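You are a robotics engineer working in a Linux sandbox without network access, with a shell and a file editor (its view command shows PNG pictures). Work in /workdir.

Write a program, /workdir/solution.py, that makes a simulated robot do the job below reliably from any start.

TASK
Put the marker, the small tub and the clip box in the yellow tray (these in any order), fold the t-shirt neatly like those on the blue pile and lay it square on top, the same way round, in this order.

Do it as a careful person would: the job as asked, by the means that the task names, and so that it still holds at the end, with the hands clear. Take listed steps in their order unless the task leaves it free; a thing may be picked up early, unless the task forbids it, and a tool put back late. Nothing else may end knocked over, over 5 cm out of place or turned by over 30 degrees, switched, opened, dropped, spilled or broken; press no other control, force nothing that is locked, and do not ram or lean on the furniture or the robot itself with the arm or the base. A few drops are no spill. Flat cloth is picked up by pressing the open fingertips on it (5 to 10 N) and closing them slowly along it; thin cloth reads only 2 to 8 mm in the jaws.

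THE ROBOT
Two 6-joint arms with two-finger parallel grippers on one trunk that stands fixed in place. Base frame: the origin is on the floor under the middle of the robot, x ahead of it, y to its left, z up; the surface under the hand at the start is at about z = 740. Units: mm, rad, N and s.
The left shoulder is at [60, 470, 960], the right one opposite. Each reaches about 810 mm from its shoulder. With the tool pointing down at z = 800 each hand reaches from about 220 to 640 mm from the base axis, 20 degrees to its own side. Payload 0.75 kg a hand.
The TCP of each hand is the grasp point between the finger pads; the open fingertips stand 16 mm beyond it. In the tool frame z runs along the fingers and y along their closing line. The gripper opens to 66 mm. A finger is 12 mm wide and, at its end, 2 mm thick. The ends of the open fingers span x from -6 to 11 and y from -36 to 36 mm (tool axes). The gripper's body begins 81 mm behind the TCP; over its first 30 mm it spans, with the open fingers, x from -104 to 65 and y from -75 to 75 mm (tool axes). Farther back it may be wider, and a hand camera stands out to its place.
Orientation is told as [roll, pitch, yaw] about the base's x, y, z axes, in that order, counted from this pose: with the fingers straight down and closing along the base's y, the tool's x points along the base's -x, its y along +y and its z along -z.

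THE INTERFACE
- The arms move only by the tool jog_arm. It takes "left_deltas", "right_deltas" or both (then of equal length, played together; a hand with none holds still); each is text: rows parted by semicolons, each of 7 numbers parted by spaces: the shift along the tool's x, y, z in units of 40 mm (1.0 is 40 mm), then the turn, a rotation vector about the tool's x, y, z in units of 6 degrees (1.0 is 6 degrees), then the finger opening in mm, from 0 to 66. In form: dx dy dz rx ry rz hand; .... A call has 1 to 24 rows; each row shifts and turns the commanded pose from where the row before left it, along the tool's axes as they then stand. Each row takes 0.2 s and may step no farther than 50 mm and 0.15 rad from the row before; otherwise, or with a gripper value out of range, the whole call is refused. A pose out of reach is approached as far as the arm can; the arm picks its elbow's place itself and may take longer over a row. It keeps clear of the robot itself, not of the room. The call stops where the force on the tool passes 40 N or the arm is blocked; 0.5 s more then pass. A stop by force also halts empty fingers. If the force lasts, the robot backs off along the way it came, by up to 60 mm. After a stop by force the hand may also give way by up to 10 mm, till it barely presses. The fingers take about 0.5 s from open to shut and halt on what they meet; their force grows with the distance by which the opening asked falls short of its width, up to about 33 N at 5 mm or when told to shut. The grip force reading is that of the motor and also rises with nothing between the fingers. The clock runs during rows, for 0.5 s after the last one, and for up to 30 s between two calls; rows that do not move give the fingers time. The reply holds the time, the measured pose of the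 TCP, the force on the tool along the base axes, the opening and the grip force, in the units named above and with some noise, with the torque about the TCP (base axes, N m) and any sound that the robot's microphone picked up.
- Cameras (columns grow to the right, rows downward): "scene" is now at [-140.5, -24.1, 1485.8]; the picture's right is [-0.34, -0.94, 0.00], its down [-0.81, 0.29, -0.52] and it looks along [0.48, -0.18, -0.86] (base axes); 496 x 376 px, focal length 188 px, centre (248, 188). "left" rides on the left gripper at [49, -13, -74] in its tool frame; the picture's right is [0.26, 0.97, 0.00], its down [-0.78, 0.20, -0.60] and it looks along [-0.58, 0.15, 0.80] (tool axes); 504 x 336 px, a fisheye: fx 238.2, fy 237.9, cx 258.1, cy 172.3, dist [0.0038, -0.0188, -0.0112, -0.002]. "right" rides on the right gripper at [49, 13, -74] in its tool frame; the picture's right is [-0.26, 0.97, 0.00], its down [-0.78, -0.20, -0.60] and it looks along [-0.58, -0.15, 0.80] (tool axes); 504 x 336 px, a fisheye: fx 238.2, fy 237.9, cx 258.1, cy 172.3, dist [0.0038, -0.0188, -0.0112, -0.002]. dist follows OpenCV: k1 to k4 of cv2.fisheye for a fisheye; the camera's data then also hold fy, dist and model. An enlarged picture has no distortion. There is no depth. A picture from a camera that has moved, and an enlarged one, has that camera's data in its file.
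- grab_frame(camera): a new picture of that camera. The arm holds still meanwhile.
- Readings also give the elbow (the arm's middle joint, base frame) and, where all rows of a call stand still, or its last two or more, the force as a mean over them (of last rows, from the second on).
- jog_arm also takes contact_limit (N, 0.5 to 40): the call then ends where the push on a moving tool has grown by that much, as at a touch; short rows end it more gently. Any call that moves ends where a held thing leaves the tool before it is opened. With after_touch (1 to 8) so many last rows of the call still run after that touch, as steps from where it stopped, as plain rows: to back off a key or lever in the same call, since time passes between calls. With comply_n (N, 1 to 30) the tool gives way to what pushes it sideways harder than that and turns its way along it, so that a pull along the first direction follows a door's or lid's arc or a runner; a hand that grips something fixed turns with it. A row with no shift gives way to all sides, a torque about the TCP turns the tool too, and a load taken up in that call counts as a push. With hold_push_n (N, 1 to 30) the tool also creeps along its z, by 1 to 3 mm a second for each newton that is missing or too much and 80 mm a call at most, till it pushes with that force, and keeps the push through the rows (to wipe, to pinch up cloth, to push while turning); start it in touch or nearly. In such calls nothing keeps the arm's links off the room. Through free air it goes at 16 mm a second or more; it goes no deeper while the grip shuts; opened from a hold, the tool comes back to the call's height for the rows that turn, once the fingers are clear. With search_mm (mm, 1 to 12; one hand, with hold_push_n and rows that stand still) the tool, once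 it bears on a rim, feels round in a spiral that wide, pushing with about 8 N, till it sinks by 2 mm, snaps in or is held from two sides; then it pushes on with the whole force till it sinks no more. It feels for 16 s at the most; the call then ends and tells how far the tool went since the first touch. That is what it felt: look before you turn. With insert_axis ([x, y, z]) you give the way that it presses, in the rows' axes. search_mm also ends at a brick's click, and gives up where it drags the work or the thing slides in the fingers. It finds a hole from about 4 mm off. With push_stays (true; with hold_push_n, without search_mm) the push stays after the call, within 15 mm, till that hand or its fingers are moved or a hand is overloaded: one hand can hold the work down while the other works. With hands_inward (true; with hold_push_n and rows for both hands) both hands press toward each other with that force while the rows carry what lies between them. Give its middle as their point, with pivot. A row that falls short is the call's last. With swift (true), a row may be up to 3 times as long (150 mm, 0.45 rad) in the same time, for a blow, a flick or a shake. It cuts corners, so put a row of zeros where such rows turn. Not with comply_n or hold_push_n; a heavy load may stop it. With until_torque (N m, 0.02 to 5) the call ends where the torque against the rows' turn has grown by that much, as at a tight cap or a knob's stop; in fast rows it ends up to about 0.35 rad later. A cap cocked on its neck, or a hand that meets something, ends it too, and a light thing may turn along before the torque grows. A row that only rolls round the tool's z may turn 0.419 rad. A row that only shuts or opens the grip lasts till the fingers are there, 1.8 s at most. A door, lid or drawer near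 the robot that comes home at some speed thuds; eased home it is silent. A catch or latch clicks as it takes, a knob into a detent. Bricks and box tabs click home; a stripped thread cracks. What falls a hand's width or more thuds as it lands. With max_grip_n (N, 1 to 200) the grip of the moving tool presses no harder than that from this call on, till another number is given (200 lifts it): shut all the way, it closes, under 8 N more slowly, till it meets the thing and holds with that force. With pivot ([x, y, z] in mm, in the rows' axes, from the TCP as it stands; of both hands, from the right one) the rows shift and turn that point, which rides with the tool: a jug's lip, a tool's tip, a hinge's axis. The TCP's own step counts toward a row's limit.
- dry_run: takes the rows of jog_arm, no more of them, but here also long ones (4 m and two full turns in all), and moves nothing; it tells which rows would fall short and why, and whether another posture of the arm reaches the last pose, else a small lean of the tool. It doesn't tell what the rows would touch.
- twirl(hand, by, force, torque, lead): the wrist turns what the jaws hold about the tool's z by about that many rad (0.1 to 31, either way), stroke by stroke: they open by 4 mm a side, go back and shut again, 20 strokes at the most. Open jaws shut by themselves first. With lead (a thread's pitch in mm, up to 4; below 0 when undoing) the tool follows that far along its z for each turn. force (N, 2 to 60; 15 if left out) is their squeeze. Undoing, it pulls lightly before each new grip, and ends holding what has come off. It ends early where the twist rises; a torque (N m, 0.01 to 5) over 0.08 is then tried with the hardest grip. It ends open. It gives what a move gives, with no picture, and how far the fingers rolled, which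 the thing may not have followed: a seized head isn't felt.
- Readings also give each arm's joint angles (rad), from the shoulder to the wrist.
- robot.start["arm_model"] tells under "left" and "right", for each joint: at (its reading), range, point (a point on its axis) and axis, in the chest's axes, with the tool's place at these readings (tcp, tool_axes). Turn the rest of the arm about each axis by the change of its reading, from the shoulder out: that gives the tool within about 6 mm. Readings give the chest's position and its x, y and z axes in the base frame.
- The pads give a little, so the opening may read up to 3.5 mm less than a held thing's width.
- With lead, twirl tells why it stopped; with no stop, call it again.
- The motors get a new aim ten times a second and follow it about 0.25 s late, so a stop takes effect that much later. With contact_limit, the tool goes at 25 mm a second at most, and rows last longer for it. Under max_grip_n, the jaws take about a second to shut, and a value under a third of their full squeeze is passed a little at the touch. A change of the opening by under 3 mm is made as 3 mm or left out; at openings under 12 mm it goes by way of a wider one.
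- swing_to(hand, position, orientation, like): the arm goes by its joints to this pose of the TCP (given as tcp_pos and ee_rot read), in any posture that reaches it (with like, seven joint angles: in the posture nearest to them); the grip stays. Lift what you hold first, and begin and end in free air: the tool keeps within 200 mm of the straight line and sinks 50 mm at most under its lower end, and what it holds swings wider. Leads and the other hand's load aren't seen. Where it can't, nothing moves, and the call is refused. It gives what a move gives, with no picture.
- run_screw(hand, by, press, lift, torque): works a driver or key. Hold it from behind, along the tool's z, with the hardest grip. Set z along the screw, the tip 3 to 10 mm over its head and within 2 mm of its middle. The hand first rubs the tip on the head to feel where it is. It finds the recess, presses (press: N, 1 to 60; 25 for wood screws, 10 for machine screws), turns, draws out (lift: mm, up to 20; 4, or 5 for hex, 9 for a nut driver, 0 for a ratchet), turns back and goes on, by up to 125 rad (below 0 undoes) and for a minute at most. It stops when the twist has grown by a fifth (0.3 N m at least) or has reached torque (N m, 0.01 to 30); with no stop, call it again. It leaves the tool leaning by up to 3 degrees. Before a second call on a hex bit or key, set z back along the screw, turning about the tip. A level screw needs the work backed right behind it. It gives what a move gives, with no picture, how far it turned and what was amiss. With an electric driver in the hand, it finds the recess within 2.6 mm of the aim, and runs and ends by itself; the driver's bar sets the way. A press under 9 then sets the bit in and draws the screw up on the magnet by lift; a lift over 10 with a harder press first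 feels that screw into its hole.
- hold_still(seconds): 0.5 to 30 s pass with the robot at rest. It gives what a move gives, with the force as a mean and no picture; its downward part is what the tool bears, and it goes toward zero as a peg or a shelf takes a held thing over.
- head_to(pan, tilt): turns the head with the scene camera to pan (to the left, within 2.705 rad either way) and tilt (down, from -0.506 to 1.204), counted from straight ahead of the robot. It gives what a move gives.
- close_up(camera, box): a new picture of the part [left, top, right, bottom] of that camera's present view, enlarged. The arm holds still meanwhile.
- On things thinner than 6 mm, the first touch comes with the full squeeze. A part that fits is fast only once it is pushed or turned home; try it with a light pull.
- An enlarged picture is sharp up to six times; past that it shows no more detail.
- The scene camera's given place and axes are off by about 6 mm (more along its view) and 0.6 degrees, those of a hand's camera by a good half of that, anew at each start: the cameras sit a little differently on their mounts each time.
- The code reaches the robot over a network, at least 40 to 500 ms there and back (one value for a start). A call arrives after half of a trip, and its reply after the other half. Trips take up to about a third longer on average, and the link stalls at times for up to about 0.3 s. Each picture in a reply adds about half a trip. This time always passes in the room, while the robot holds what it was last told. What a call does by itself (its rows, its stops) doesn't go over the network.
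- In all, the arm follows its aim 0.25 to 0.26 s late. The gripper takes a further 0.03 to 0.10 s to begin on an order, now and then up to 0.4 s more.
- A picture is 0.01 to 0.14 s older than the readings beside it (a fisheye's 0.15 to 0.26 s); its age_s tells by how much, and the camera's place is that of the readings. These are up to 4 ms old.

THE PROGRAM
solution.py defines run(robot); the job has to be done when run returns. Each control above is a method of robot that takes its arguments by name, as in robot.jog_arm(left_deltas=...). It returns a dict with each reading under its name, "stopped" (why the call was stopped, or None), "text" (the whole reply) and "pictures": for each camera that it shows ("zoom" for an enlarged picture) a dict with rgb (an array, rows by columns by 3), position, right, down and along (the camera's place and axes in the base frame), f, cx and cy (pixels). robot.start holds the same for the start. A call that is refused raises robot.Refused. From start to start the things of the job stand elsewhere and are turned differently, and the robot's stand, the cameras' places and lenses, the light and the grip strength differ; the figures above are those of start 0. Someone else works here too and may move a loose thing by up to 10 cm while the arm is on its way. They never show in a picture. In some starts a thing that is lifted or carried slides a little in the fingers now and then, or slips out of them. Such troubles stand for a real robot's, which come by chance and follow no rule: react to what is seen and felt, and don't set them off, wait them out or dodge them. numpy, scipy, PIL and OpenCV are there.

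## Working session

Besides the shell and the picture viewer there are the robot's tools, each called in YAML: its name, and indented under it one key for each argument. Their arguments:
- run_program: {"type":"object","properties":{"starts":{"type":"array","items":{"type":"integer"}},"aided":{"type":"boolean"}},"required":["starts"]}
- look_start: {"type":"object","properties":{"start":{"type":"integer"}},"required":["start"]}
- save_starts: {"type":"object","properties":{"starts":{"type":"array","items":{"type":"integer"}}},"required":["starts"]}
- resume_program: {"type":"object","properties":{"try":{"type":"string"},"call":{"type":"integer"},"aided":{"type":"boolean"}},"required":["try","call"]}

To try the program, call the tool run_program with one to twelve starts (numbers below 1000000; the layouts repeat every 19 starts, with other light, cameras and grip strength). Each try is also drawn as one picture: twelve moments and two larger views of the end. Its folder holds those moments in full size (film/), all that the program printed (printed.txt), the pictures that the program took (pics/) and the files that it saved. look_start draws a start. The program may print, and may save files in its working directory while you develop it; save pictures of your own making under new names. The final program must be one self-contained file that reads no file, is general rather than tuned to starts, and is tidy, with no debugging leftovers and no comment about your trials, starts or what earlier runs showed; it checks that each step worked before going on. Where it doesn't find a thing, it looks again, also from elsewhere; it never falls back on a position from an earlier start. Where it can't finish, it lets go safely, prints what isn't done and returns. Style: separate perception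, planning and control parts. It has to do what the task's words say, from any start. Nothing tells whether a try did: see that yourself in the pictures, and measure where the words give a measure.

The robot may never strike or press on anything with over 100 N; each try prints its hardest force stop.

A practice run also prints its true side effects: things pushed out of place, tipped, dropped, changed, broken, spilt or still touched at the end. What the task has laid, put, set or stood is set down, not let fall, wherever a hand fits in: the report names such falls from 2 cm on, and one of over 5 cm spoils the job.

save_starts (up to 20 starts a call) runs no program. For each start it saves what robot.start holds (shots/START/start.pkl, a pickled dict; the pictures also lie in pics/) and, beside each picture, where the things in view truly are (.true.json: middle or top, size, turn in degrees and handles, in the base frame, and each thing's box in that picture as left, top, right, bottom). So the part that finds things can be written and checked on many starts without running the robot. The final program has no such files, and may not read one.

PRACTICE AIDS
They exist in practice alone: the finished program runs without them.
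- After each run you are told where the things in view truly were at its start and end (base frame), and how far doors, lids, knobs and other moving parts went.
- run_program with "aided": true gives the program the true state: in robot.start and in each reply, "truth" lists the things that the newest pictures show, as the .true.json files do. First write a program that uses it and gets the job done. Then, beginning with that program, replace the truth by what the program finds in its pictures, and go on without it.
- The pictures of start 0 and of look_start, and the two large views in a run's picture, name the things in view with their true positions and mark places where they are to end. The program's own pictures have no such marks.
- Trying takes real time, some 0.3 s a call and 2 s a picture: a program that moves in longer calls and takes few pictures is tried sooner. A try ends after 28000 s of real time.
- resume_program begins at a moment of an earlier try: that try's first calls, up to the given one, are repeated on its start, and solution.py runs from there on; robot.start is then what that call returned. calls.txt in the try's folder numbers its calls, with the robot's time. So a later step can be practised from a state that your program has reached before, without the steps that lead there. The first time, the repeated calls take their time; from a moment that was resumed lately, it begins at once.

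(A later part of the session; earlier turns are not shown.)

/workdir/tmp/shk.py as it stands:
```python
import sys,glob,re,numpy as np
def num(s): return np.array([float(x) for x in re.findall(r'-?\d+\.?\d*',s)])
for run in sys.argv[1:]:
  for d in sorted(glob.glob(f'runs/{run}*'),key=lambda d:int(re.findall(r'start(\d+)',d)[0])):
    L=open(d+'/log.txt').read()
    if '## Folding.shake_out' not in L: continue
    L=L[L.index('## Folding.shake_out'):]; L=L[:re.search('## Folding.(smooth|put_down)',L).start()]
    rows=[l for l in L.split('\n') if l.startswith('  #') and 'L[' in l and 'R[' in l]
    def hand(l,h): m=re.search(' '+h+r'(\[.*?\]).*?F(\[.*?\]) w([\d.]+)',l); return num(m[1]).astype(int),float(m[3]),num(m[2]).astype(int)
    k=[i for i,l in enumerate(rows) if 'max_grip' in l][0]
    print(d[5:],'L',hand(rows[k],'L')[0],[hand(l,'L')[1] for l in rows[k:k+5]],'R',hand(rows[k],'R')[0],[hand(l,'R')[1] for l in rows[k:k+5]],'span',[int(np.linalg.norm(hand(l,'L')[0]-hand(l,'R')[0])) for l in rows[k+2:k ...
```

```bash
cd /workdir && grep -n "hover\|put_in\|=> find" runs/025_start35/log.txt | cut -c1-220 | head -40; awk '/## Tidying.put_in/{n++} n==4' runs/025_start35/log.txt | cut -c1-230; for s in 31 34; do sed -n '/## Pile.put_back/,/=> put_back/p' runs/025_start$s/log.txt | cut -c1-220; done
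```

```text
20:## Tidying.put_in  call 38 t 31.4 real 46
21:## Tidying.hover (small tub, F(497,219;-75.5), dict_items([(Kind(name='tray', hues=(33, 58), size=(220, 150), corner=10, heights=(2, 30))) call 38 t 31.4 real 46
27:=> hover Grasp(xy=array([497.7, 219.7]), yaw=np.float64(-25.53978614645267), shift=np.float64(0.0),
32:=> find F(362,207;-6.0)
40:=> put_in None
41:## Tidying.put_in  call 57 t 49.4 real 64
42:## Tidying.hover (clip box, F(494,98;-13.1), dict_items([(Kind(name='tray', hues=(33, 58), size=(220, 150), corner=10, heights=(2, 30))) call 57 t 49.4 real 64
49:=> hover Grasp(xy=array([494.8,  98.9]), yaw=np.float64(-103.14501457085782), shift=np.float64(0.0)
54:=> find F(362,207;-5.9)
62:=> put_in None
63:## Tidying.put_in  call 77 t 68.9 real 81
64:## Tidying.hover (marker, F(680,153;32.5), dict_items([(Kind(name='tray', hues=(33, 58), size=(220, 150), corner=10, heights=(2, 30))) call 77 t 68.9 real 81
86:=> hover Grasp(xy=array([675.7, 148.9]), yaw=np.float64(-52.68600870529053), shift=np.float64(0.0),
92:=> put_in None
93:## Tidying.put_in  call 112 t 97.2 real 108
94:## Tidying.hover (marker, F(668,160;32.8), dict_items([(Kind(name='tray', hues=(33, 58), size=(220, 150), corner=10, heights=(2, 30))) call 112 t 97.2 real 108
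116:=> hover Grasp(xy=array([677.2, 153.7]), yaw=np.float64(-57.70495746866254), shift=np.float64(0.0),
122:=> put_in None
123:## Tidying.put_in  call 147 t 124.9 real 134
124:## Tidying.hover (marker, F(663,163;32.4), dict_items([(Kind(name='tray', hues=(33, 58), size=(220, 150), corner=10, heights=(2, 30))) call 147 t 124.9 real 134
147:=> hover Grasp(xy=array([658.5, 160.7]), yaw=np.float64(-58.163067549476295), shift=np.float64(0.0)
153:=> put_in None
154:## Tidying.put_in  call 183 t 153.6 real 164
155:## Tidying.hover (marker, F(660,167;32.5), dict_items([(Kind(name='tray', hues=(33, 58), size=(220, 150), corner=10, heights=(2, 30))) call 183 t 153.6 real 164
180:=> hover Grasp(xy=array([665.2, 163.8]), yaw=np.float64(-53.50458490086157), shift=np.float64(0.0),
186:=> put_in None
187:## Tidying.put_in  call 221 t 184.6 real 197
188:## Tidying.hover (marker, F(654,171;32.5), dict_items([(Kind(name='tray', hues=(33, 58), size=(220, 150), corner=10, heights=(2, 30))) call 221 t 184.6 real 197
203:=> hover Grasp(xy=array([652.7, 167.5]), yaw=np.float64(-52.82962603459134), shift=np.float64(0.0),
209:=> put_in None
## Tidying.put_in  call 112 t 97.2 real 108
## Tidying.hover (marker, F(668,160;32.8), dict_items([(Kind(name='tray', hues=(33, 58), size=(220, 150), corner=10, heights=(2, 30))) call 112 t 97.2 real 108
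  #113 t=99.3 r=109 n=5 {'swift': True} L[667. 161. 919.] e[-1.  2. 19.] a[-1. -0.  1.] F[-9.  3. -1.] w42.2 
  #114 t=100.3 r=110 n=2 {} L[669. 158. 844.] e[ 1. -2. 24.] a[-1. -1.  0.] F[ 2. -1.  2.] w42.2 
  #115 t=101.0 r=111 n=1 {} L[664. 158. 815.] e[-4. -1. -5.] a[ 0.  0. -1.] F[-2.  1.  1.] w42.2 
  #116 t=101.9 r=111 n=1 {} L[669. 163. 815.] e[ 1.  3. -5.] a[0. 0. 0.] F[-9.  4.  1.] w42.2 
  #118 t=102.8 r=113 n=1 {} L[671. 162. 816.] e[ 2.  6. -4.] a[ 0. -0.  0.] F[-8.  3.  1.] w42.2 
  #119 t=103.6 r=113 n=1 {} L[669. 156. 819.] e[ 0. -0. -1.] a[-0. -0.  0.] F[-10.   4.   1.] w42.2 
  #121 t=104.7 r=114 n=1 {} L[664. 152. 811.] e[ 0. -2. -9.] a[-0.  1.  0.] F[ 7. -2. -0.] w42.2 
  #122 t=105.5 r=115 n=1 {} L[660. 155. 802.] e[ -4.   0. -18.] a[0. 2. 0.] F[11. -4. -3.] w42.2 
  #123 t=106.2 r=115 n=1 {} L[662. 155. 812.] e[-2. -0. -8.] a[ 0.  1. -0.] F[-1.  0. -3.] w42.2 
  #125 t=107.2 r=117 n=1 {} L[668. 154. 825.] e[ 1. -1.  5.] a[-0. -0. -0.] F[-5.  2. -1.] w42.2 
  #126 t=107.9 r=117 n=1 {} L[670. 154. 827.] e[ 2. -1.  7.] a[-0. -1. -0.] F[ 3. -0. -1.] w42.2 
  #127 t=108.7 r=118 n=1 {} L[668. 155. 822.] e[0. 1. 2.] a[ 0. -0. -0.] F[ 7. -2.  0.] w42.2 
  #129 t=109.7 r=119 n=1 {} L[659. 160. 805.] e[ -2.   1. -15.] a[0. 1. 0.] F[11. -5. -2.] w42.2 
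  #130 t=110.4 r=120 n=1 {} L[661. 161. 815.] e[-0.  1. -5.] a[0. 0. 0.] F[ 5. -1. -3.] w42.2 
  #131 t=111.2 r=120 n=1 {} L[661. 160. 817.] e[ 0.  1. -3.] a[0. 0. 0.] F[ 8. -4. -2.] w42.2 
  #133 t=112.1 r=122 n=1 {} L[663. 159. 823.] e[-1.  2.  3.] a[-0. -0.  0.] F[-3.  2. -2.] w42.2 
  #135 t=113.1 r=123 n=1 {} L[667. 156. 826.] e[-1.  2.  6.] a[-0. -0. -0.] F[-0. -0. -1.] w42.2 
  #136 t=113.8 r=124 n=1 {} L[672. 154. 835.] e[ 4. -0. 15.] a[-0. -2.  0.] F[-8.  4.  0.] w42.2 
  #137 t=114.6 r=124 n=1 {} L[668. 152. 828.] e[ 1. -2.  8.] a[-0. -1. -0.] F[-4.  2.  0.] w42.2 
  #139 t=115.6 r=126 n=1 {} L[651. 161. 799.] e[ -4.  -0. -21.] a[ 1.  1. -0.] F[10. -5. -2.] w42.2 
  #140 t=116.3 r=126 n=1 {} L[654. 161. 818.] e[-1. -1. -2.] a[-0.  0. -0.] F[ 9. -4. -2.] w42.2 
=> hover Grasp(xy=array([677.2, 153.7]), yaw=np.float64(-57.70495746866254), shift=np.float64(0.0),
  #142 t=118.1 r=129 n=5 {} L[680. 151. 775.] e[ 3. -3. 31.] a[-1. -2. -0.] F[ 1. -1.  1.] w42.2 
  #143 t=120.9 r=131 n=1 {'max_grip_n': 15} L[679. 152. 772.] e[ 2. -2. 28.] a[-1. -2. -0.] F[-0.  0.  1.] w0.0 
  #144 t=122.0 r=131 n=2 {} L[680. 153. 771.] e[ 3. -1. 27.] a[-1. -2. -0.] F[ 1. -0.  1.] w14.1 
  #145 t=123.4 r=132 n=4 {} L[670. 164. 871.] e[ 2. -1. -9.] a[0. 1. 0.] F[-0. -0. -2.] w14.1 
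  #146 t=124.9 r=133 n=4 {'swift': True} L[ 351.  473. 1004.] e[11. -7. 24.] a[-2. -2. -0.] F[4. 1. 1.] w14.1 
=> put_in None
## Pile.put_back () call 226 t 277.9 real 1575
## Pile.find ([ 450.5 -206.4]) call 226 t 277.9 real 1575
=> find F(451,-206;-23.5)
PILE [([451.0, -208.0, 769.0], -24.0), ([464.0, -202.0, 749.0], -27.0)]
## Pile.push (left, (F(426,-40;-23.5), F(416,-50;-21.3), F(406,-62;-19.2), F(396,-73;-17.1), F(387,-85;-15.0), F(379,-97;-12.8), F(371,-110;-10.7))) call 227 t 277.9 real 1576
  #228 t=280.0 r=1578 n=5 {'swift': True} L[449.  14. 915.] e[ 3.  7. -5.] a[1. 0. 1.] F[-5.  5. -1.] w66.1 
  #229 t=281.1 r=1580 n=3 {} L[444.   2. 786.] e[2. 3. 1.] a[ 0. -0.  0.] F[ 1. -1.  1.] w66.1 
  #230 t=282.1 r=1581 n=2 {} L[441.  -0. 752.] e[-0.  3.  0.] a[ 0. -0. -0.] F[ 1. -1.  1.] w66.1 
  #231 t=284.3 r=1630 n=8 {} L[ 371. -101.  746.] e[ 0.  9. -7.] a[1. 0. 0.] F[-5.  9.  3.] w65.8 
  #232 t=286.0 r=1635 n=5 {} L[375. -64. 902.] e[ -4.   2. -31.] a[ 3.  1. -0.] F[-0. -1. -2.] w66.1 
=> push None
## Pile.find ([ 432.2 -267.1]) call 232 t 286.0 real 1635
  #233 t=287.8 r=1637 n=5 {'swift': True} L[342. 475. 968.] e[  2.  -5. -12.] a[-1.  1. -1.] F[ 5.  1. -0.] w66.1 
=> find F(441,-264;-4.7)
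PILE [([442.0, -262.0, 769.0], -5.0), ([458.0, -265.0, 749.0], -8.0)]
## Pile.push (right, (F(394,-117;-4.7), F(375,-178;2.4), F(364,-242;9.5), F(361,-306;16.7), F(366,-371;23.8), F(378,-434;30.9), F(399,-495;38.0))) call 234 t 287.8 real 1638
  #235 t=289.6 r=1640 n=5 {'swift': True} R[398. -75. 918.] e[-0. -9. -2.] a[-1.  1.  1.] F[-4. -6. -1.] w65.5 
  #236 t=290.8 r=1641 n=3 {} R[396. -80. 785.] e[-2. -5.  0.] a[-1.  0.  0.] F[-2. -3.  1.] w65.5 
  #237 t=291.7 r=1641 n=1 {} R[398. -75. 783.] e[ 1. -0. -2.] a[-0.  0. -0.] F[-6. -8.  0.] w65.5 
  #238 t=292.6 r=1642 n=2 {} R[399. -75. 754.] e[1. 2. 2.] a[0. 0. 0.] F[1. 1. 1.] w65.5 
  #239 t=297.3 r=1718 n=20 {} R[ 396. -486.  753.] e[-3.  8.  0.] a[0. 0. 0.] F[-4.  4.  8.] w65.5 
  #240 t=298.9 r=1725 n=5 {} R[ 369. -458.  922.] e[ -2.   2. -11.] a[ 0.  1. -1.] F[ 0. -0. -4.] w65.5 
=> push None
## Pile.find ([ 532.7 -571.8]) call 240 t 298.9 real 1725
  #241 t=300.3 r=1725 n=4 {'swift': True} R[ 134. -711. 1065.] e[ 4.  9. -5.] a[ 1. -0.  0.] F[-2.  1. -2.] w65.5 
=> find F(544,-572;45.5)
PILE []
## Pile.push (right, (F(504,-408;45.5), F(543,-427;39.3), F(579,-451;33.2), F(613,-478;27.0), F(643,-508;20.9), F(670,-542;14.7), F(693,-579;8.6))) call 242 t 300.3 real 1726
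  #243 t=302.3 r=1727 n=6 {'swift': True} R[ 462. -375.  917.] e[-7. -2. -3.] a[ 1.  1. -1.] F[-3. -1.  0.] w65.5 
  #244 t=303.5 r=1728 n=3 {} R[ 469. -376.  783.] e[-6.  3. -2.] a[ 0.  0. -0.] F[-4. -1.  0.] w65.5 
  #245 t=304.3 r=1729 n=1 {} R[ 475. -377.  784.] e[ 0.  1. -1.] a[ 0.  0. -0.] F[-4. -2.  1.] w65.5 
  #246 t=305.3 r=1729 n=2 {} R[ 477. -380.  752.] e[1. 0. 0.] a[ 0.  0. -0.] F[-4. -2.  1.] w65.5 
  #247 t=308.6 r=1757 n=14 {} R[ 701. -571.  770.] e[ 8.  7. 17.] a[-0. -1.  1.] F[-3.  1. 10.] w65.2 
  #248 t=310.2 r=1767 n=5 {} R[ 690. -533.  902.] e[  3.   1. -31.] a[ 0.  3. -0.] F[ 3.  1. -1.] w65.5 
=> push None
## Pile.find ([ 626.1 -733.3]) call 248 t 310.2 real 1767
  #249 t=312.1 r=1768 n=6 {'swift': True} R[ 144. -716. 1062.] e[14.  4. -8.] a[2. 0. 0.] F[-0. -0. -2.] w65.5 
=> find F(605,-729;-3.7)
PILE []
=> put_back None
## Pile.put_back () call 240 t 324.1 real 1503
## Pile.find ([ 443.1 -208.4]) call 240 t 324.1 real 1503
=> find F(443,-209;-23.2)
PILE [([442.0, -211.0, 769.0], -24.0), ([455.0, -204.0, 749.0], -26.0)]
## Pile.push (left, (F(417,-42;-23.2), F(408,-52;-21.2), F(398,-63;-19.1), F(389,-74;-17.1), F(381,-86;-15.0), F(372,-98;-13.0), F(365,-110;-10.9))) call 241 t 324.1 real 1504
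  #242 t=326.8 r=1506 n=5 {'swift': True} L[432.  12. 920.] e[-5.  8. -0.] a[ 1. -0.  0.] F[-7.  6. -0.] w66.0 
  #243 t=328.1 r=1507 n=3 {} L[431.   4. 789.] e[-3.  7.  4.] a[ 0. -0.  0.] F[ 0. -1.  2.] w66.0 
  #244 t=329.1 r=1508 n=1 {} L[433.  -2. 780.] e[-1.  2. -5.] a[ 0. -0. -0.] F[-6.  6.  1.] w66.0 
  #245 t=330.0 r=1509 n=1 {} L[434.  -6. 784.] e[ 0. -2. -1.] a[-0.  0. -0.] F[-7.  6.  1.] w66.0 
  #246 t=331.1 r=1510 n=2 {} L[434.  -6. 754.] e[ 1. -1.  2.] a[-0.  0. -0.] F[-2.  3.  2.] w66.0 
  #247 t=333.5 r=1558 n=8 {} L[ 375. -112.  758.] e[10. -2.  5.] a[-0.  0.  0.] F[-4. 12.  6.] w66.0 
  #248 t=335.4 r=1591 n=5 {} L[373. -69. 904.] e[ -1.  -3. -29.] a[ 2.  2. -0.] F[-1.  1. -4.] w66.0 
=> push None
## Pile.find ([ 425.3 -267.2]) call 248 t 335.4 real 1591
  #249 t=337.2 r=1593 n=5 {'swift': True} L[343. 467. 972.] e[  3. -13.  -8.] a[-1.  1. -1.] F[ 5. -0.  1.] w66.0 
=> find F(439,-269;-8.8)
PILE [([439.0, -266.0, 769.0], -9.0), ([456.0, -262.0, 749.0], -13.0)]
## Pile.push (right, (F(395,-117;-8.8), F(370,-177;-0.8), F(353,-240;7.1), F(346,-304;15.0), F(347,-369;22.9), F(358,-433;30.8), F(377,-495;38.8))) call 250 t 337.2 real 1594
  #251 t=339.4 r=1596 n=5 {'swift': True} R[405. -73. 917.] e[ 3. -6. -3.] a[1. 1. 1.] F[-5. -7. -2.] w65.7 
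  #252 t=340.8 r=1598 n=3 {} R[402. -76. 786.] e[ 1. -1.  1.] a[1. 0. 0.] F[2. 2. 1.] w65.7 
  #253 t=341.9 r=1599 n=2 {} R[400. -79. 751.] e[-0. -1. -1.] a[1. 0. 0.] F[2. 2. 1.] w65.7 
  #254 t=346.7 r=1739 n=20 {} R[ 372. -490.  753.] e[-5.  5. -0.] a[1. 1. 1.] F[-3.  5.  9.] w65.7 
  #255 t=348.4 r=1753 n=5 {} R[ 345. -464.  920.] e[ -4.  -4. -13.] a[ 1.  2. -0.] F[-0. -1. -4.] w65.7 
=> push None
## Pile.find ([ 518.7 -564.3]) call 255 t 348.4 real 1753
  #256 t=349.9 r=1754 n=4 {'swift': True} R[ 132. -716. 1062.] e[ 2.  4. -8.] a[ 2. -0.  0.] F[-1.  1. -3.] w65.7 
=> find F(532,-570;46.1)
PILE []
## Pile.push (right, (F(492,-405;46.1), F(530,-423;40.1), F(565,-445;34.1), F(598,-471;28.1), F(628,-499;22.1), F(655,-531;16.1), F(679,-566;10.1))) call 257 t 349.9 real 1755
  #258 t=352.3 r=1757 n=6 {'swift': True} R[ 448. -376.  915.] e[-9. -6. -5.] a[ 1.  1. -0.] F[-3. -2. -0.] w65.7 
  #259 t=353.6 r=1758 n=3 {} R[ 458. -378.  785.] e[-5. -3. -0.] a[1. 1. 0.] F[-4. -2.  1.] w65.7 
  #260 t=354.5 r=1758 n=1 {} R[ 462. -377.  783.] e[-0. -1. -2.] a[ 1.  0. -0.] F[-4. -2.  2.] w65.7 
  #261 t=355.7 r=1759 n=2 {} R[ 460. -376.  749.] e[-3.  1. -3.] a[0. 0. 0.] F[-6. -3.  4.] w65.3 
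  #262 t=356.6 r=1760 n=1 {} R[ 465. -377.  751.] e[ 1.  0. -1.] a[ 0. -0.  0.] F[-4. -2.  1.] w65.7 
  #263 t=360.3 r=1800 n=14 {} R[ 687. -559.  767.] e[ 9.  7. 14.] a[-0. -1.  1.] F[-7.  1. 11.] w65.3 
  #264 t=362.0 r=1809 n=5 {} R[ 676. -523.  908.] e[  5.  -1. -25.] a[0. 3. 0.] F[ 3. -0. -1.] w65.7 
=> push None
## Pile.find ([ 613.8 -722.6]) call 264 t 362.0 real 1809
  #265 t=363.9 r=1811 n=5 {'swift': True} R[ 141. -725. 1067.] e[11. -5. -3.] a[ 1. -0. -0.] F[-2.  1. -3.] w65.7 
=> find F(598,-721;-1.2)
PILE []
## Pile.push (right, (F(704,-580;-1.2), F(706,-585;-2.0), F(708,-590;-2.9), F(710,-596;-3.8), F(712,-601;-4.6), F(713,-607;-5.5), F(715,-612;-6.4))) call 266 t 363.9 real 1812
  #267 t=366.9 r=1813 n=7 {'swift': True} R[ 712. -530.  924.] e[ 7. -0.  4.] a[ 1.  0. -0.] F[-2.  0.  1.] w65.7 
  #268 t=368.2 r=1814 n=3 {} R[ 709. -535.  790.] e[4. 2. 5.] a[ 1.  0. -0.] F[-6.  0.  1.] w65.7 
  #269 t=369.2 r=1816 n=1 {} R[ 704. -538.  773.] e[ -1.   0. -12.] a[-0.  1.  0.] F[11.  3.  3.] w65.3 
  #270 t=370.1 r=1821 n=1 {} R[ 701. -538.  774.] e[ -4.  -0. -11.] a[-0.  1. -0.] F[12.  2. -2.] w65.3 
  #271 t=371.4 r=1829 n=2 {} R[ 711. -539.  775.] e[ 6.  0. 23.] a[-1. -1.  1.] F[ 1.  2. 17.] w66.0 
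  #272 t=372.3 r=1834 n=1 {} R[ 712. -540.  775.] e[ 7.  0. 23.] a[-1. -2.  1.] F[-17.   2.  24.] w66.0 
  #273 t=374.6 r=1871 n=8 {} R[ 731. -587.  779.] e[16. 25. 26.] a[ 1. -3.  2.] F[ 1. 11. 23.] w64.7 
  #274 t=376.4 r=1880 n=5 {} R[ 715. -571.  891.] e[ -5.  -4. -42.] a[ 1.  2. -1.] F[ 8.  0. -0.] w65.7 
=> push None
## Pile.find ([ 596.3 -743. ]) call 274 t 376.4 real 1880
  #275 t=378.5 r=1881 n=7 {'swift': True} R[ 136. -721. 1046.] e[  6.  -1. -24.] a[ 3.  0. -1.] F[-0. -0. -3.] w65.7 
=> find F(595,-752;-9.0)
PILE []
=> put_back None
```

```bash
cd /workdir && python3 tmp/shk.py 023 024 025; ls runs/025_start39/film; sed -n 125,140p runs/025_start39/calls.txt | cut -c1-150
```

```text
00_0s.png
01_12s.png
02_31s.png
03_53s.png
04_69s.png
05_86s.png
06_104s.png
07_123s.png
08_148s.png
09_176s.png
10_210s.png
11_246s.png
125 163.5 s swing_to
126 166.2 s jog_arm
127 171.8 s jog_arm
128 175.7 s jog_arm
129 177.1 s jog_arm
130 179.0 s jog_arm
131 181.1 s jog_arm
132 181.5 s close_up
133 182.0 s close_up
134 182.9 s close_up
135 183.5 s close_up
136 186.2 s jog_arm
137 187.5 s jog_arm
138 188.6 s jog_arm
139 189.9 s jog_arm
140 191.3 s jog_armTraceback (most recent call last):
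  File "/workdir/tmp/shk.py", line 7, in <module>
    L=L[L.index('## Folding.shake_out'):]; L=L[:re.search('## Folding.(smooth|put_down)',L).start()]
                                                ^^^^^^^^^^^^^^^^^^^^^^^^^^^^^^^^^^^^^^^^^^^^^^^^^
AttributeError: 'NoneType' object has no attribute 'start'
```

View /workdir/runs/025_start39/film.png

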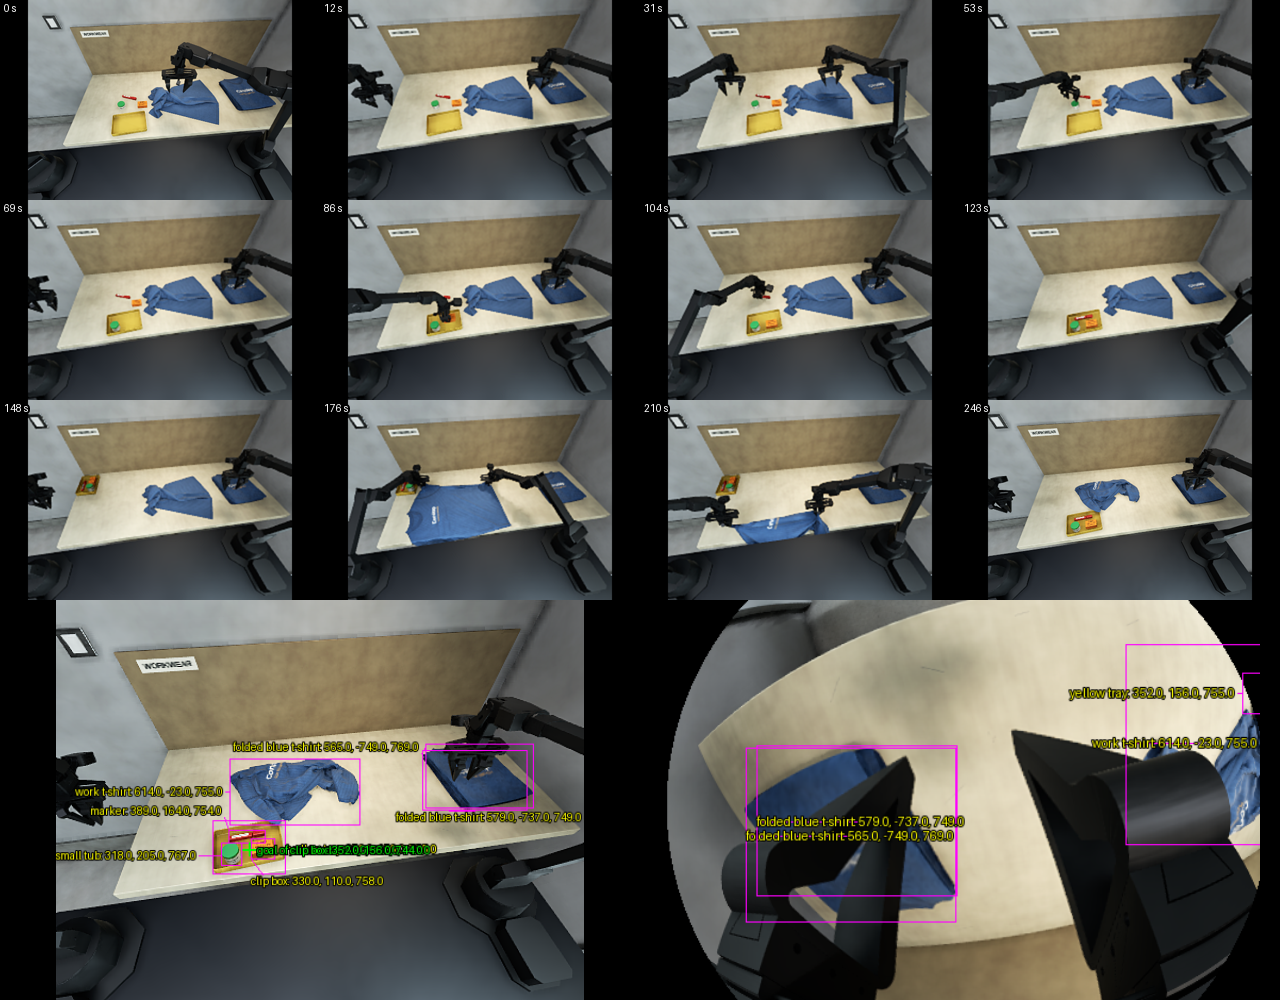

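```bash
cd /workdir; wc -l p/*.py; cat p/a_base.py p/c_plan.py p/c2_shirt.py
```

```text
  139 p/a_base.py
   59 p/b1_things.py
   71 p/b2_cloth.py
  212 p/b_see.py
   73 p/c1_things.py
  138 p/c2_shirt.py
  113 p/c_plan.py
  262 p/d_ctl.py
  381 p/e_steps.py
   88 p/x_dbg.py
   33 p/x_probe.py
   18 p/x_var.py
 1587 total
"""Puts three small things in a tray, folds a t-shirt and lays it on the pile.

Units are mm and degrees, in the base frame.  A hand's place is that of its fingertips.
"""
from contextlib import suppress
from dataclasses import dataclass, replace

import cv2
import numpy as np
from scipy import ndimage
from scipy.optimize import least_squares
from scipy.spatial.transform import Rotation
from scipy.stats import theilslopes

LEFT, RIGHT = HANDS = ('left', 'right')
SIDE = {LEFT: 1, RIGHT: -1}
TABLE = 740.0
TABLE_FRONT, TABLE_BACK, TABLE_LEFT, TABLE_RIGHT = 240.0, 930.0, 545.0, -1000.0

UPPER_ARM, FOREARM, WRIST_TO_TCP, TCP_TO_TIP = 305.9, 300.0, 200.0, 16.0
UPPER_ARM_BEND = 0.1974
SHOULDER = {hand: np.array([60.0, 470.0 * SIDE[hand], 960.0]) for hand in HANDS}
TOOL_DOWN = np.diag([-1.0, 1.0, -1.0])
OPEN = 66.0


class Failure(Exception):
    """A step did not work."""


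class Mishap(Failure):
    """The shirt did not behave; beginning anew with it may help."""


# ---------------------------------------------------------------- geometry

def vec(*values):
    return np.array(values, float)


def at(xy, height=0.0):
    """The point that lies height above the table at xy."""
    return vec(xy[0], xy[1], TABLE + height)


def norm(v):
    return np.linalg.norm(v, axis=-1)


def unit(v):
    return v / (norm(v) + 1e-9)


def limited(v, most):
    return v * min(1.0, most / (norm(v) + 1e-9))


def heading(v):
    return np.degrees(np.arctan2(v[1], v[0]))


def toward(angle):
    return vec(np.cos(np.radians(angle)), np.sin(np.radians(angle)))


def wrap(angle, period=360.0):
    return (angle + period / 2) % period - period / 2


def spin(rotvec):
    """The matrix of a rotation vector given in degrees."""
    return Rotation.from_rotvec(np.radians(rotvec)).as_matrix()


def spin_of(matrix):
    return np.degrees(Rotation.from_matrix(matrix).as_rotvec())


def main_axis(points):
    """The middle of the points, the heading along which they spread most, and their length that way."""
    middle = points.mean(0)
    way = np.linalg.eigh(np.cov(points.T))[1][:, 1]
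    return middle, heading(way), np.ptp(points @ way)


class Frame:
    """Places on a flat thing: v runs against its heading (down a shirt, from the collar), u across it to the left."""

    def __init__(self, origin, angle):
        self.origin, self.angle = np.asarray(origin, float), angle
        self.axes = np.array([toward(angle + 90), -toward(angle)])

    def place(self, uv):
        return self.origin + np.asarray(uv, float) @ self.axes

    def local(self, xy):
        return (np.asarray(xy, float)[..., :2] - self.origin) @ self.axes.T

    def moved(self, uv, turn=0.0):
        return Frame(self.place(uv), self.angle + turn)

    def near(self, other, distance, turn, period=360.0):
        return norm(self.origin - other.origin) < distance and abs(wrap(self.angle - other.angle, period)) < turn


def azimuth(hand, point):
    return heading(np.asarray(point)[:2] - SHOULDER[hand][:2])


def arm_angles(hand, wrist):
    """Distance of the wrist from the shoulder, the shoulder's angle and the forearm's direction."""
    offset = wrist - SHOULDER[hand]
    radius, distance = norm(offset[..., :2]), norm(offset)
    span = np.clip(distance, 20.0, UPPER_ARM + FOREARM - 0.1)
    slope = np.arctan2(radius, offset[..., 2])
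    at_shoulder = np.arccos((UPPER_ARM ** 2 + span ** 2 - FOREARM ** 2) / (2 * UPPER_ARM * span))
    at_wrist = np.arccos((FOREARM ** 2 + span ** 2 - UPPER_ARM ** 2) / (2 * FOREARM * span))
    level = np.sin(slope + at_wrist) / np.maximum(radius, 1.0)
    forearm = np.stack([offset[..., 0] * level, offset[..., 1] * level, np.cos(slope + at_wrist)], -1)
    return distance, slope - at_shoulder - UPPER_ARM_BEND, forearm


def joint_axes(hand, tcp, axes):
    """Direction and a point of each of the six joint axes, from the shoulder out."""
    wrist = tcp - WRIST_TO_TCP * axes[:, 2]
    forearm = arm_angles(hand, wrist)[2]
    across = vec(*toward(azimuth(hand, wrist) + 90), 0)
    return [(vec(0, 0, 1), SHOULDER[hand]), (across, SHOULDER[hand]), (across, wrist - FOREARM * forearm),
            (forearm, wrist), (unit(np.cross(forearm, axes[:, 2])), wrist), (axes[:, 2], wrist)]


def arm_error(joints, error):
    """The motion (matrix, shift) from the read to the true tool, for six joint offsets and a shift."""
    matrix, shift = np.eye(3), error[6:9].copy()
    for turn, (_, point) in zip(spin([axis * offset for (axis, _), offset in zip(joints, error)]), joints):
        shift += matrix @ (point - turn @ point)
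        matrix = matrix @ turn
    return matrix, shift



# ---------------------------------------------------------------- planning: tool poses

WRIST_REACH, TRUNK_FRONT = 592.0, 200.0
UPRIGHT = np.zeros(2)
LEANS = np.arange(-60.0, 130.0, 0.25)


def tool_axes(yaw, tilt):
    """tilt is the direction in which the fingers point away from straight down, as long as the angle."""
    return spin(vec(tilt[1], -tilt[0], 0)) @ spin(vec(0, 0, yaw)) @ TOOL_DOWN


def yaw_and_tilt(axes, near):
    """The reverse of tool_axes, with the yaw that is nearest to the given one."""
    fingers = axes[:, 2]
    tilt = unit(fingers[:2]) * heading((-fingers[2], norm(fingers[:2])))
    return near - spin_of(tool_axes(near, tilt).T @ axes)[2], tilt


def steepest_tilt(tip):
    """The most that a hand may lean without its body touching the table."""
    return 45 + 0.5 * max(tip[2] - TABLE - 20, 0)


def strain(hand, tip, tilts):
    """For each tilt, by how much the pose is beyond the arm, how straight the wrist is and how stretched the arm."""
    angles = np.radians(norm(tilts)) + 1e-9
    fingers = np.c_[np.radians(tilts) * (np.sin(angles) / angles)[:, None], -np.cos(angles)]
    distance, shoulder, forearm = arm_angles(hand, tip - (WRIST_TO_TCP + TCP_TO_TIP) * fingers)
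    outward = toward(azimuth(hand, tip))
    bend = np.subtract(*(np.arctan2(v[:, :2] @ outward, -v[:, 2]) for v in (forearm, fingers)))
    beyond = (np.maximum(distance - WRIST_REACH, 0) + 200 * np.maximum(shoulder - 1.17, 0)
              + 100 * np.maximum(bend - 2.0, 0) + 10 * np.maximum(norm(tilts) - steepest_tilt(tip), 0))
    return beyond, 20 * np.maximum(0.6 - bend, 0), 20 * np.maximum(shoulder - 1.07, 0)


def nearest_tilt(hand, tip, wanted, way):
    """The tilt that the arm allows, changed from the wanted one along way, and by how much even that is beyond it."""
    tilts = wanted + np.outer(LEANS, way)
    beyond, straight, stretched = strain(hand, tip, tilts)
    best = np.argmin(beyond + straight + stretched * max(1 - norm(wanted) / 15, 0) + 0.1 * abs(LEANS))
    return tilts[best], beyond[best]


def tool_pose(hand, tip, yaw, tilt=UPRIGHT):
    """Tool axes for the fingertips at tip, leaning outward as far as the reach needs it."""
    return tool_axes(yaw, nearest_tilt(hand, tip, tilt, toward(azimuth(hand, tip)))[0])


def level_tilt(hand, tip, yaw, lean=0.0):
    """A tilt about the closing line, which keeps both fingertips level, and by how much it is beyond the arm."""
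    way = toward(yaw) * (1 if toward(yaw) @ toward(azimuth(hand, tip)) > 0 else -1)
    return nearest_tilt(hand, tip, lean * way, way)


@dataclass(frozen=True)
class Hold:
    """Where and how a hand puts its fingertips on cloth."""
    xy: np.ndarray
    yaw: float
    tilt: np.ndarray
    opening: float

    def above(self, height):
        return at(self.xy, height), self.yaw, self.tilt


def level_hold(hand, places, yaw, opening, lean=0.0, most_turn=60):
    """The hold with level fingertips at the first of the places that is within reach and clear of the trunk.
    Its yaw and outward lean are as near to the wanted ones as can be."""
    for xy in places:
        tip = at(xy + 8 * toward(azimuth(hand, xy)))
        for turn in sorted(range(-most_turn, most_turn + 1, 5), key=abs):
            if level_tilt(hand, tip, yaw + turn, lean)[1] < 0.5:
                hold = Hold(xy, yaw + turn, level_tilt(hand, at(xy), yaw + turn, lean)[0], opening)
                if (at(xy) - (WRIST_TO_TCP + TCP_TO_TIP) * tool_axes(hold.yaw, hold.tilt)[:, 2])[0] > TRUNK_FRONT:
                    return hold
    raise Mishap('a place on the cloth is out of reach')


def overreach(hand, tip, poses):
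    """For each of several tool axes, by how much it is beyond the arm's reach and joints, or too flat for the table."""
    def angle(a, b):
        return np.degrees(np.arccos(np.clip(np.sum(a * b, -1) / (norm(a) * norm(b) + 1e-9), -1, 1)))

    fingers = poses[:, :, 2]
    wrist = tip - (WRIST_TO_TCP + TCP_TO_TIP) * fingers
    distance, shoulder, forearm = arm_angles(hand, wrist)
    hinge, bend = np.cross(forearm, fingers), angle(forearm, fingers)
    excesses = (distance - WRIST_REACH, 200 * (shoulder - 1.15), angle(hinge, np.cross((0, 0, 1), wrist - SHOULDER[hand])) - 95,
                18 - bend, bend - 118, angle(hinge, poses[:, :, 1]) - 160, angle(fingers, vec(0, 0, -1)) - steepest_tilt(tip))
    return np.maximum(excesses, 0).sum(0)


def steady_path(hand, hold, ridge, tips, turns):
    """Way points through the tips for a hand that holds one end of a ridge of cloth, which is turned about the vertical.
    Where the arm needs it the hand rolls about the ridge; it pitches as little as it can, as that kinks the cloth."""
    roll, pitch = (grid.ravel() for grid in np.meshgrid(np.arange(-100.0, 101, 5), np.arange(-60.0, 61, 5)))
    stands = spin(np.outer(roll, ridge)) @ spin(np.outer(pitch, np.cross(ridge, (0, 0, 1)))) @ tool_axes(hold.yaw, hold.tilt)
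    change = 2 * (np.subtract.outer(roll, roll) ** 2 + np.subtract.outer(pitch, pitch) ** 2)
    awkward = 0.1 * roll ** 2 + np.where(pitch > 0, 0.3, 1.0) * pitch ** 2
    total, sources = change[np.argmin(awkward)], []
    for tip, turn in zip(tips, turns):
        ways = total + change
        sources.append(ways.argmin(1))
        total = ways.min(1) + awkward + 300 * overreach(hand, tip, spin(vec(0, 0, turn)) @ stands)
    path, best = [], np.argmin(total)
    for tip, turn, source in zip(tips[::-1], turns[::-1], sources[::-1]):
        path.append((tip, *yaw_and_tilt(spin(vec(0, 0, turn)) @ stands[best], hold.yaw + turn)))
        best = source[best]
    return path[::-1]


# ---------------------------------------------------------------- planning: the shirt and the pile
#
# The shirt is shaken out by a sleeve and a corner of its hem.  Lifted by a line across its middle and drawn over
# the table's edge, it comes to lie with its lower half underneath.  Lifted once more, by a line along one side,
# it is laid on the pile to and fro, which puts both sides and sleeves underneath.  Both hands are needed for
# that, so the pile is drawn between them and pushed back afterwards.

HEAP_TIPS = {LEFT: dict(direction=134, opening=48, margin=11), RIGHT: dict(direction=188, opening=56, margin=15)}
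SMOOTHING_LINES, SMOOTH = (-152.0, 138.0), 18.0
CROSS_HOLDS = {LEFT: vec(-172, 382), RIGHT: vec(198, 367)}
SIDE_LINES = {LEFT: 143.0, RIGHT: 131.0}
SIDE_OPENINGS = {LEFT: 56, RIGHT: 56}
HEM_MARGIN, FOLD_MARGIN = 32.0, 32.0
PILE_BETWEEN = Frame((428, -162), -15)
LIFT = 55.0


def carrying(holds, *legs, stretch=1.0):
    """For each leg, the way points of the hands that hold a ridge of cloth.  A leg is a list of stations:
    the place of the middle between the holds, how far the cloth has been turned, and the height."""
    middle = np.mean([hold.xy for hold in holds.values()], 0)
    stations, ends = [vec(*middle, 0, LIFT)], [0]
    for leg in legs:
        for xy, turn, height in leg:
            way = vec(*xy, turn, height) - stations[-1]
            count = int(np.ceil((norm(way[[0, 1, 3]]) + 2.5 * abs(way[2])) / 60))
            stations += list(stations[-1] + np.outer(np.arange(1, count + 1) / count, way))
        ends.append(len(stations) - 1)
    paths = {}
    for hand, hold in holds.items():
        offset = vec(*(hold.xy - middle), 0)
        tips = [at((x, y), height) + spin(vec(0, 0, turn)) @ offset * stretch for x, y, turn, height in stations[1:]]
        paths[hand] = steady_path(hand, hold, unit(offset), tips, [station[2] for station in stations[1:]])
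    return [{hand: path[first:last] for hand, path in paths.items()} for first, last in zip(ends, ends[1:])]


def plan_shaking_holds(cloth):
    """The two tips of the heap."""
    tips = {hand: cloth.outermost_hold(**tip) for hand, tip in HEAP_TIPS.items()}
    return {hand: level_hold(hand, [xy], yaw - 180, HEAP_TIPS[hand]['opening']) for hand, (xy, yaw) in tips.items()}


def plan_shaking(holds):
    """Lifts the shirt clear of the table, lowers it behind the table's front edge and draws it over that."""
    def spread(*stations):
        return {hand: [(at((x, y + SIDE[hand] * 256), height), 0, UPRIGHT) for x, y, height in stations] for hand in HANDS}

    lift = spread((480, -80, 680))
    lift[LEFT].insert(0, (at(holds[LEFT].xy + (10, 45), 210), holds[LEFT].yaw))
    lift[RIGHT].insert(0, (at(holds[RIGHT].xy + (15, 0), 210), 0))
    lower = spread((300, 70, 560), (205, 70, 540), (215, 70, 260), (300, 70, 100))
    draw = {LEFT: [(at((710, 324), 100), 0), (at((723, 324), 35), 0)],
            RIGHT: [(at((660, -185), 70), 0), (at((684, -185), 20), 0)]}
    return lift, lower, draw


def open_hold(hand, shirt, u, v, opening):
    """A hold on the open shirt, moved toward its middle until it is within reach and well clear of the table's edge."""
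    places = shirt.place([(u - np.copysign(inward, u), v) for inward in range(0, 120, 4)])
    return level_hold(hand, places[places[:, 0] > TABLE_FRONT + 32], shirt.angle - 90, opening, most_turn=5)


def plan_smoothing(shirt, hem, u):
    """Along the line at u, the left hand keeps the shoulder in place while the right one draws the hem to its full length."""
    starts = {LEFT: open_hold(LEFT, shirt, u, 114, 50), RIGHT: open_hold(RIGHT, shirt, u, hem(u) - 55, 50)}
    return starts, {**starts, RIGHT: replace(starts[RIGHT], xy=starts[RIGHT].xy + (SHIRT_LENGTH - hem(u)) * shirt.axes[1])}


def plan_cross_holds(shirt, hem):
    """Where the open shirt is taken across its middle.  What it lacks of its length lies in wrinkles below the sleeves."""
    return {hand: open_hold(hand, shirt, u, v - 0.9 * (SHIRT_LENGTH - hem(u)), 56) for hand, (u, v) in CROSS_HOLDS.items()}


def plan_cross_fold(shirt, holds):
    """Turns the hanging shirt to face the robot, lowers it behind the table's front edge and draws it over that."""
    span = holds[LEFT].xy - holds[RIGHT].xy
    turn, y = 88.5 - heading(span), min(248 - shirt.local(holds[RIGHT].xy)[0], 72) + norm(span) / 2
    return carrying(holds, [(holds[RIGHT].xy + span / 2 + (15, 0), 0, 200), ((440, 100), turn - 55, 440), ((330, y), turn - 5, 450),
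                            ((240, y), turn, 440)],
                    [((x, y), turn, height) for x, height in ((215, 400), (215, 270), (300, 140), (510, 80), (568, 28))])


def plan_side_holds(shirt, fold):
    """Where the side of the cross-folded shirt is taken: near the fold, and just within the hidden hem.
    The right hand leans like the left one, to make room for it."""
    level = max(np.clip(2 * fold - SHIRT_LENGTH + HEM_MARGIN, 76, 146), 292 - shirt.place((SIDE_LINES[RIGHT], 0))[0])
    places = {hand: shirt.place([(SIDE_LINES[hand], v)]) for hand, v in ((LEFT, fold - FOLD_MARGIN), (RIGHT, level))}
    left = level_hold(LEFT, places[LEFT], shirt.angle - 360, SIDE_OPENINGS[LEFT])
    lean = np.clip(norm(left.tilt) - 3, 18, 27)
    return {LEFT: left, RIGHT: level_hold(RIGHT, places[RIGHT], shirt.angle - 172, SIDE_OPENINGS[RIGHT], lean)}


def plan_laying(shirt, fold, holds, pile):
    """Turns the hanging shirt the pile's way round, draws its lower end onto the pile and lays the rest back over that."""
    middle = np.mean([hold.xy for hold in holds.values()], 0)
    level, turn = shirt.local(middle)[1] - fold / 2 - 14, (pile.angle - shirt.angle) % 360
    beyond = norm(pile.place((-180, level + norm(holds[LEFT].xy - middle))) - SHOULDER[LEFT][:2]) - 792
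    short = 1.25 * max(beyond, 0)

    def over_pile(*places):
        return [(pile.place((u, level)), turn, PILE_HEIGHT + height) for u, height in places]

    return carrying(holds, [(middle + (0, 30), 10, 250), ((430, 100), 0.3 * turn, 430), ((380, 40), 0.6 * turn, 445),
                            ((400, 10), 0.85 * turn, 470)] + over_pile((110, 470)),
                    over_pile((-50, 330), (short - 185, 305), (short / 2 - 165, 245), (-135, 180), (-70, 130), (15, 85), (90, 52), (121, 32)),
                    stretch=1.02)


def plan_drawing(pile, goal, grips):
    """Where the hands press on the pile's top, at the grips (u, v), and where they take it."""
    starts, ends = {}, {}
    for hand, grip in grips.items():
        xy = pile.place(grip)
        yaw = azimuth(hand, xy) if len(grips) > 1 else 20
        starts[hand] = Hold(xy, yaw, level_tilt(hand, at(xy, PILE_HEIGHT), yaw)[0], 20 if len(grips) > 1 else OPEN)
        ends[hand] = replace(starts[hand], xy=goal.place(grip), yaw=yaw + goal.angle - pile.angle)
    return starts, ends


def plan_push(pile, home, longest):
    """One stroke of two fingertips against the pile's left side: their way points, and where the pile should end.
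    The pile moves square to that side, and is steered by where along it they push."""
    gyration, last_stroke, count = 160.0, 180.0, 6
    way = home.origin - pile.origin
    distance, bearing = norm(way), heading(way) + 90
    if distance > last_stroke + 70:
        length, final = min(distance - last_stroke, longest), np.clip(bearing, home.angle - 12, home.angle + 12)
        goal = bearing - np.average([pile.angle - bearing, final - bearing], weights=[length, distance - length])
    else:
        length, goal = distance, np.clip(2 * bearing - pile.angle, home.angle - 19, home.angle + 19)
    turn = np.clip(goal - pile.angle, -0.2 * length, 0.2 * length)
    length = np.clip(way @ toward(pile.angle + turn / 2 - 90), 10, length)
    poses = [pile]
    for _ in range(count):
        poses.append(poses[-1].moved((0, 0), turn / count / 2).moved((-length / count, 0), turn / count / 2))
    return [pose.moved((PILE_HALF, gyration ** 2 * np.radians(turn) / length)) for pose in poses], poses[-1]
```

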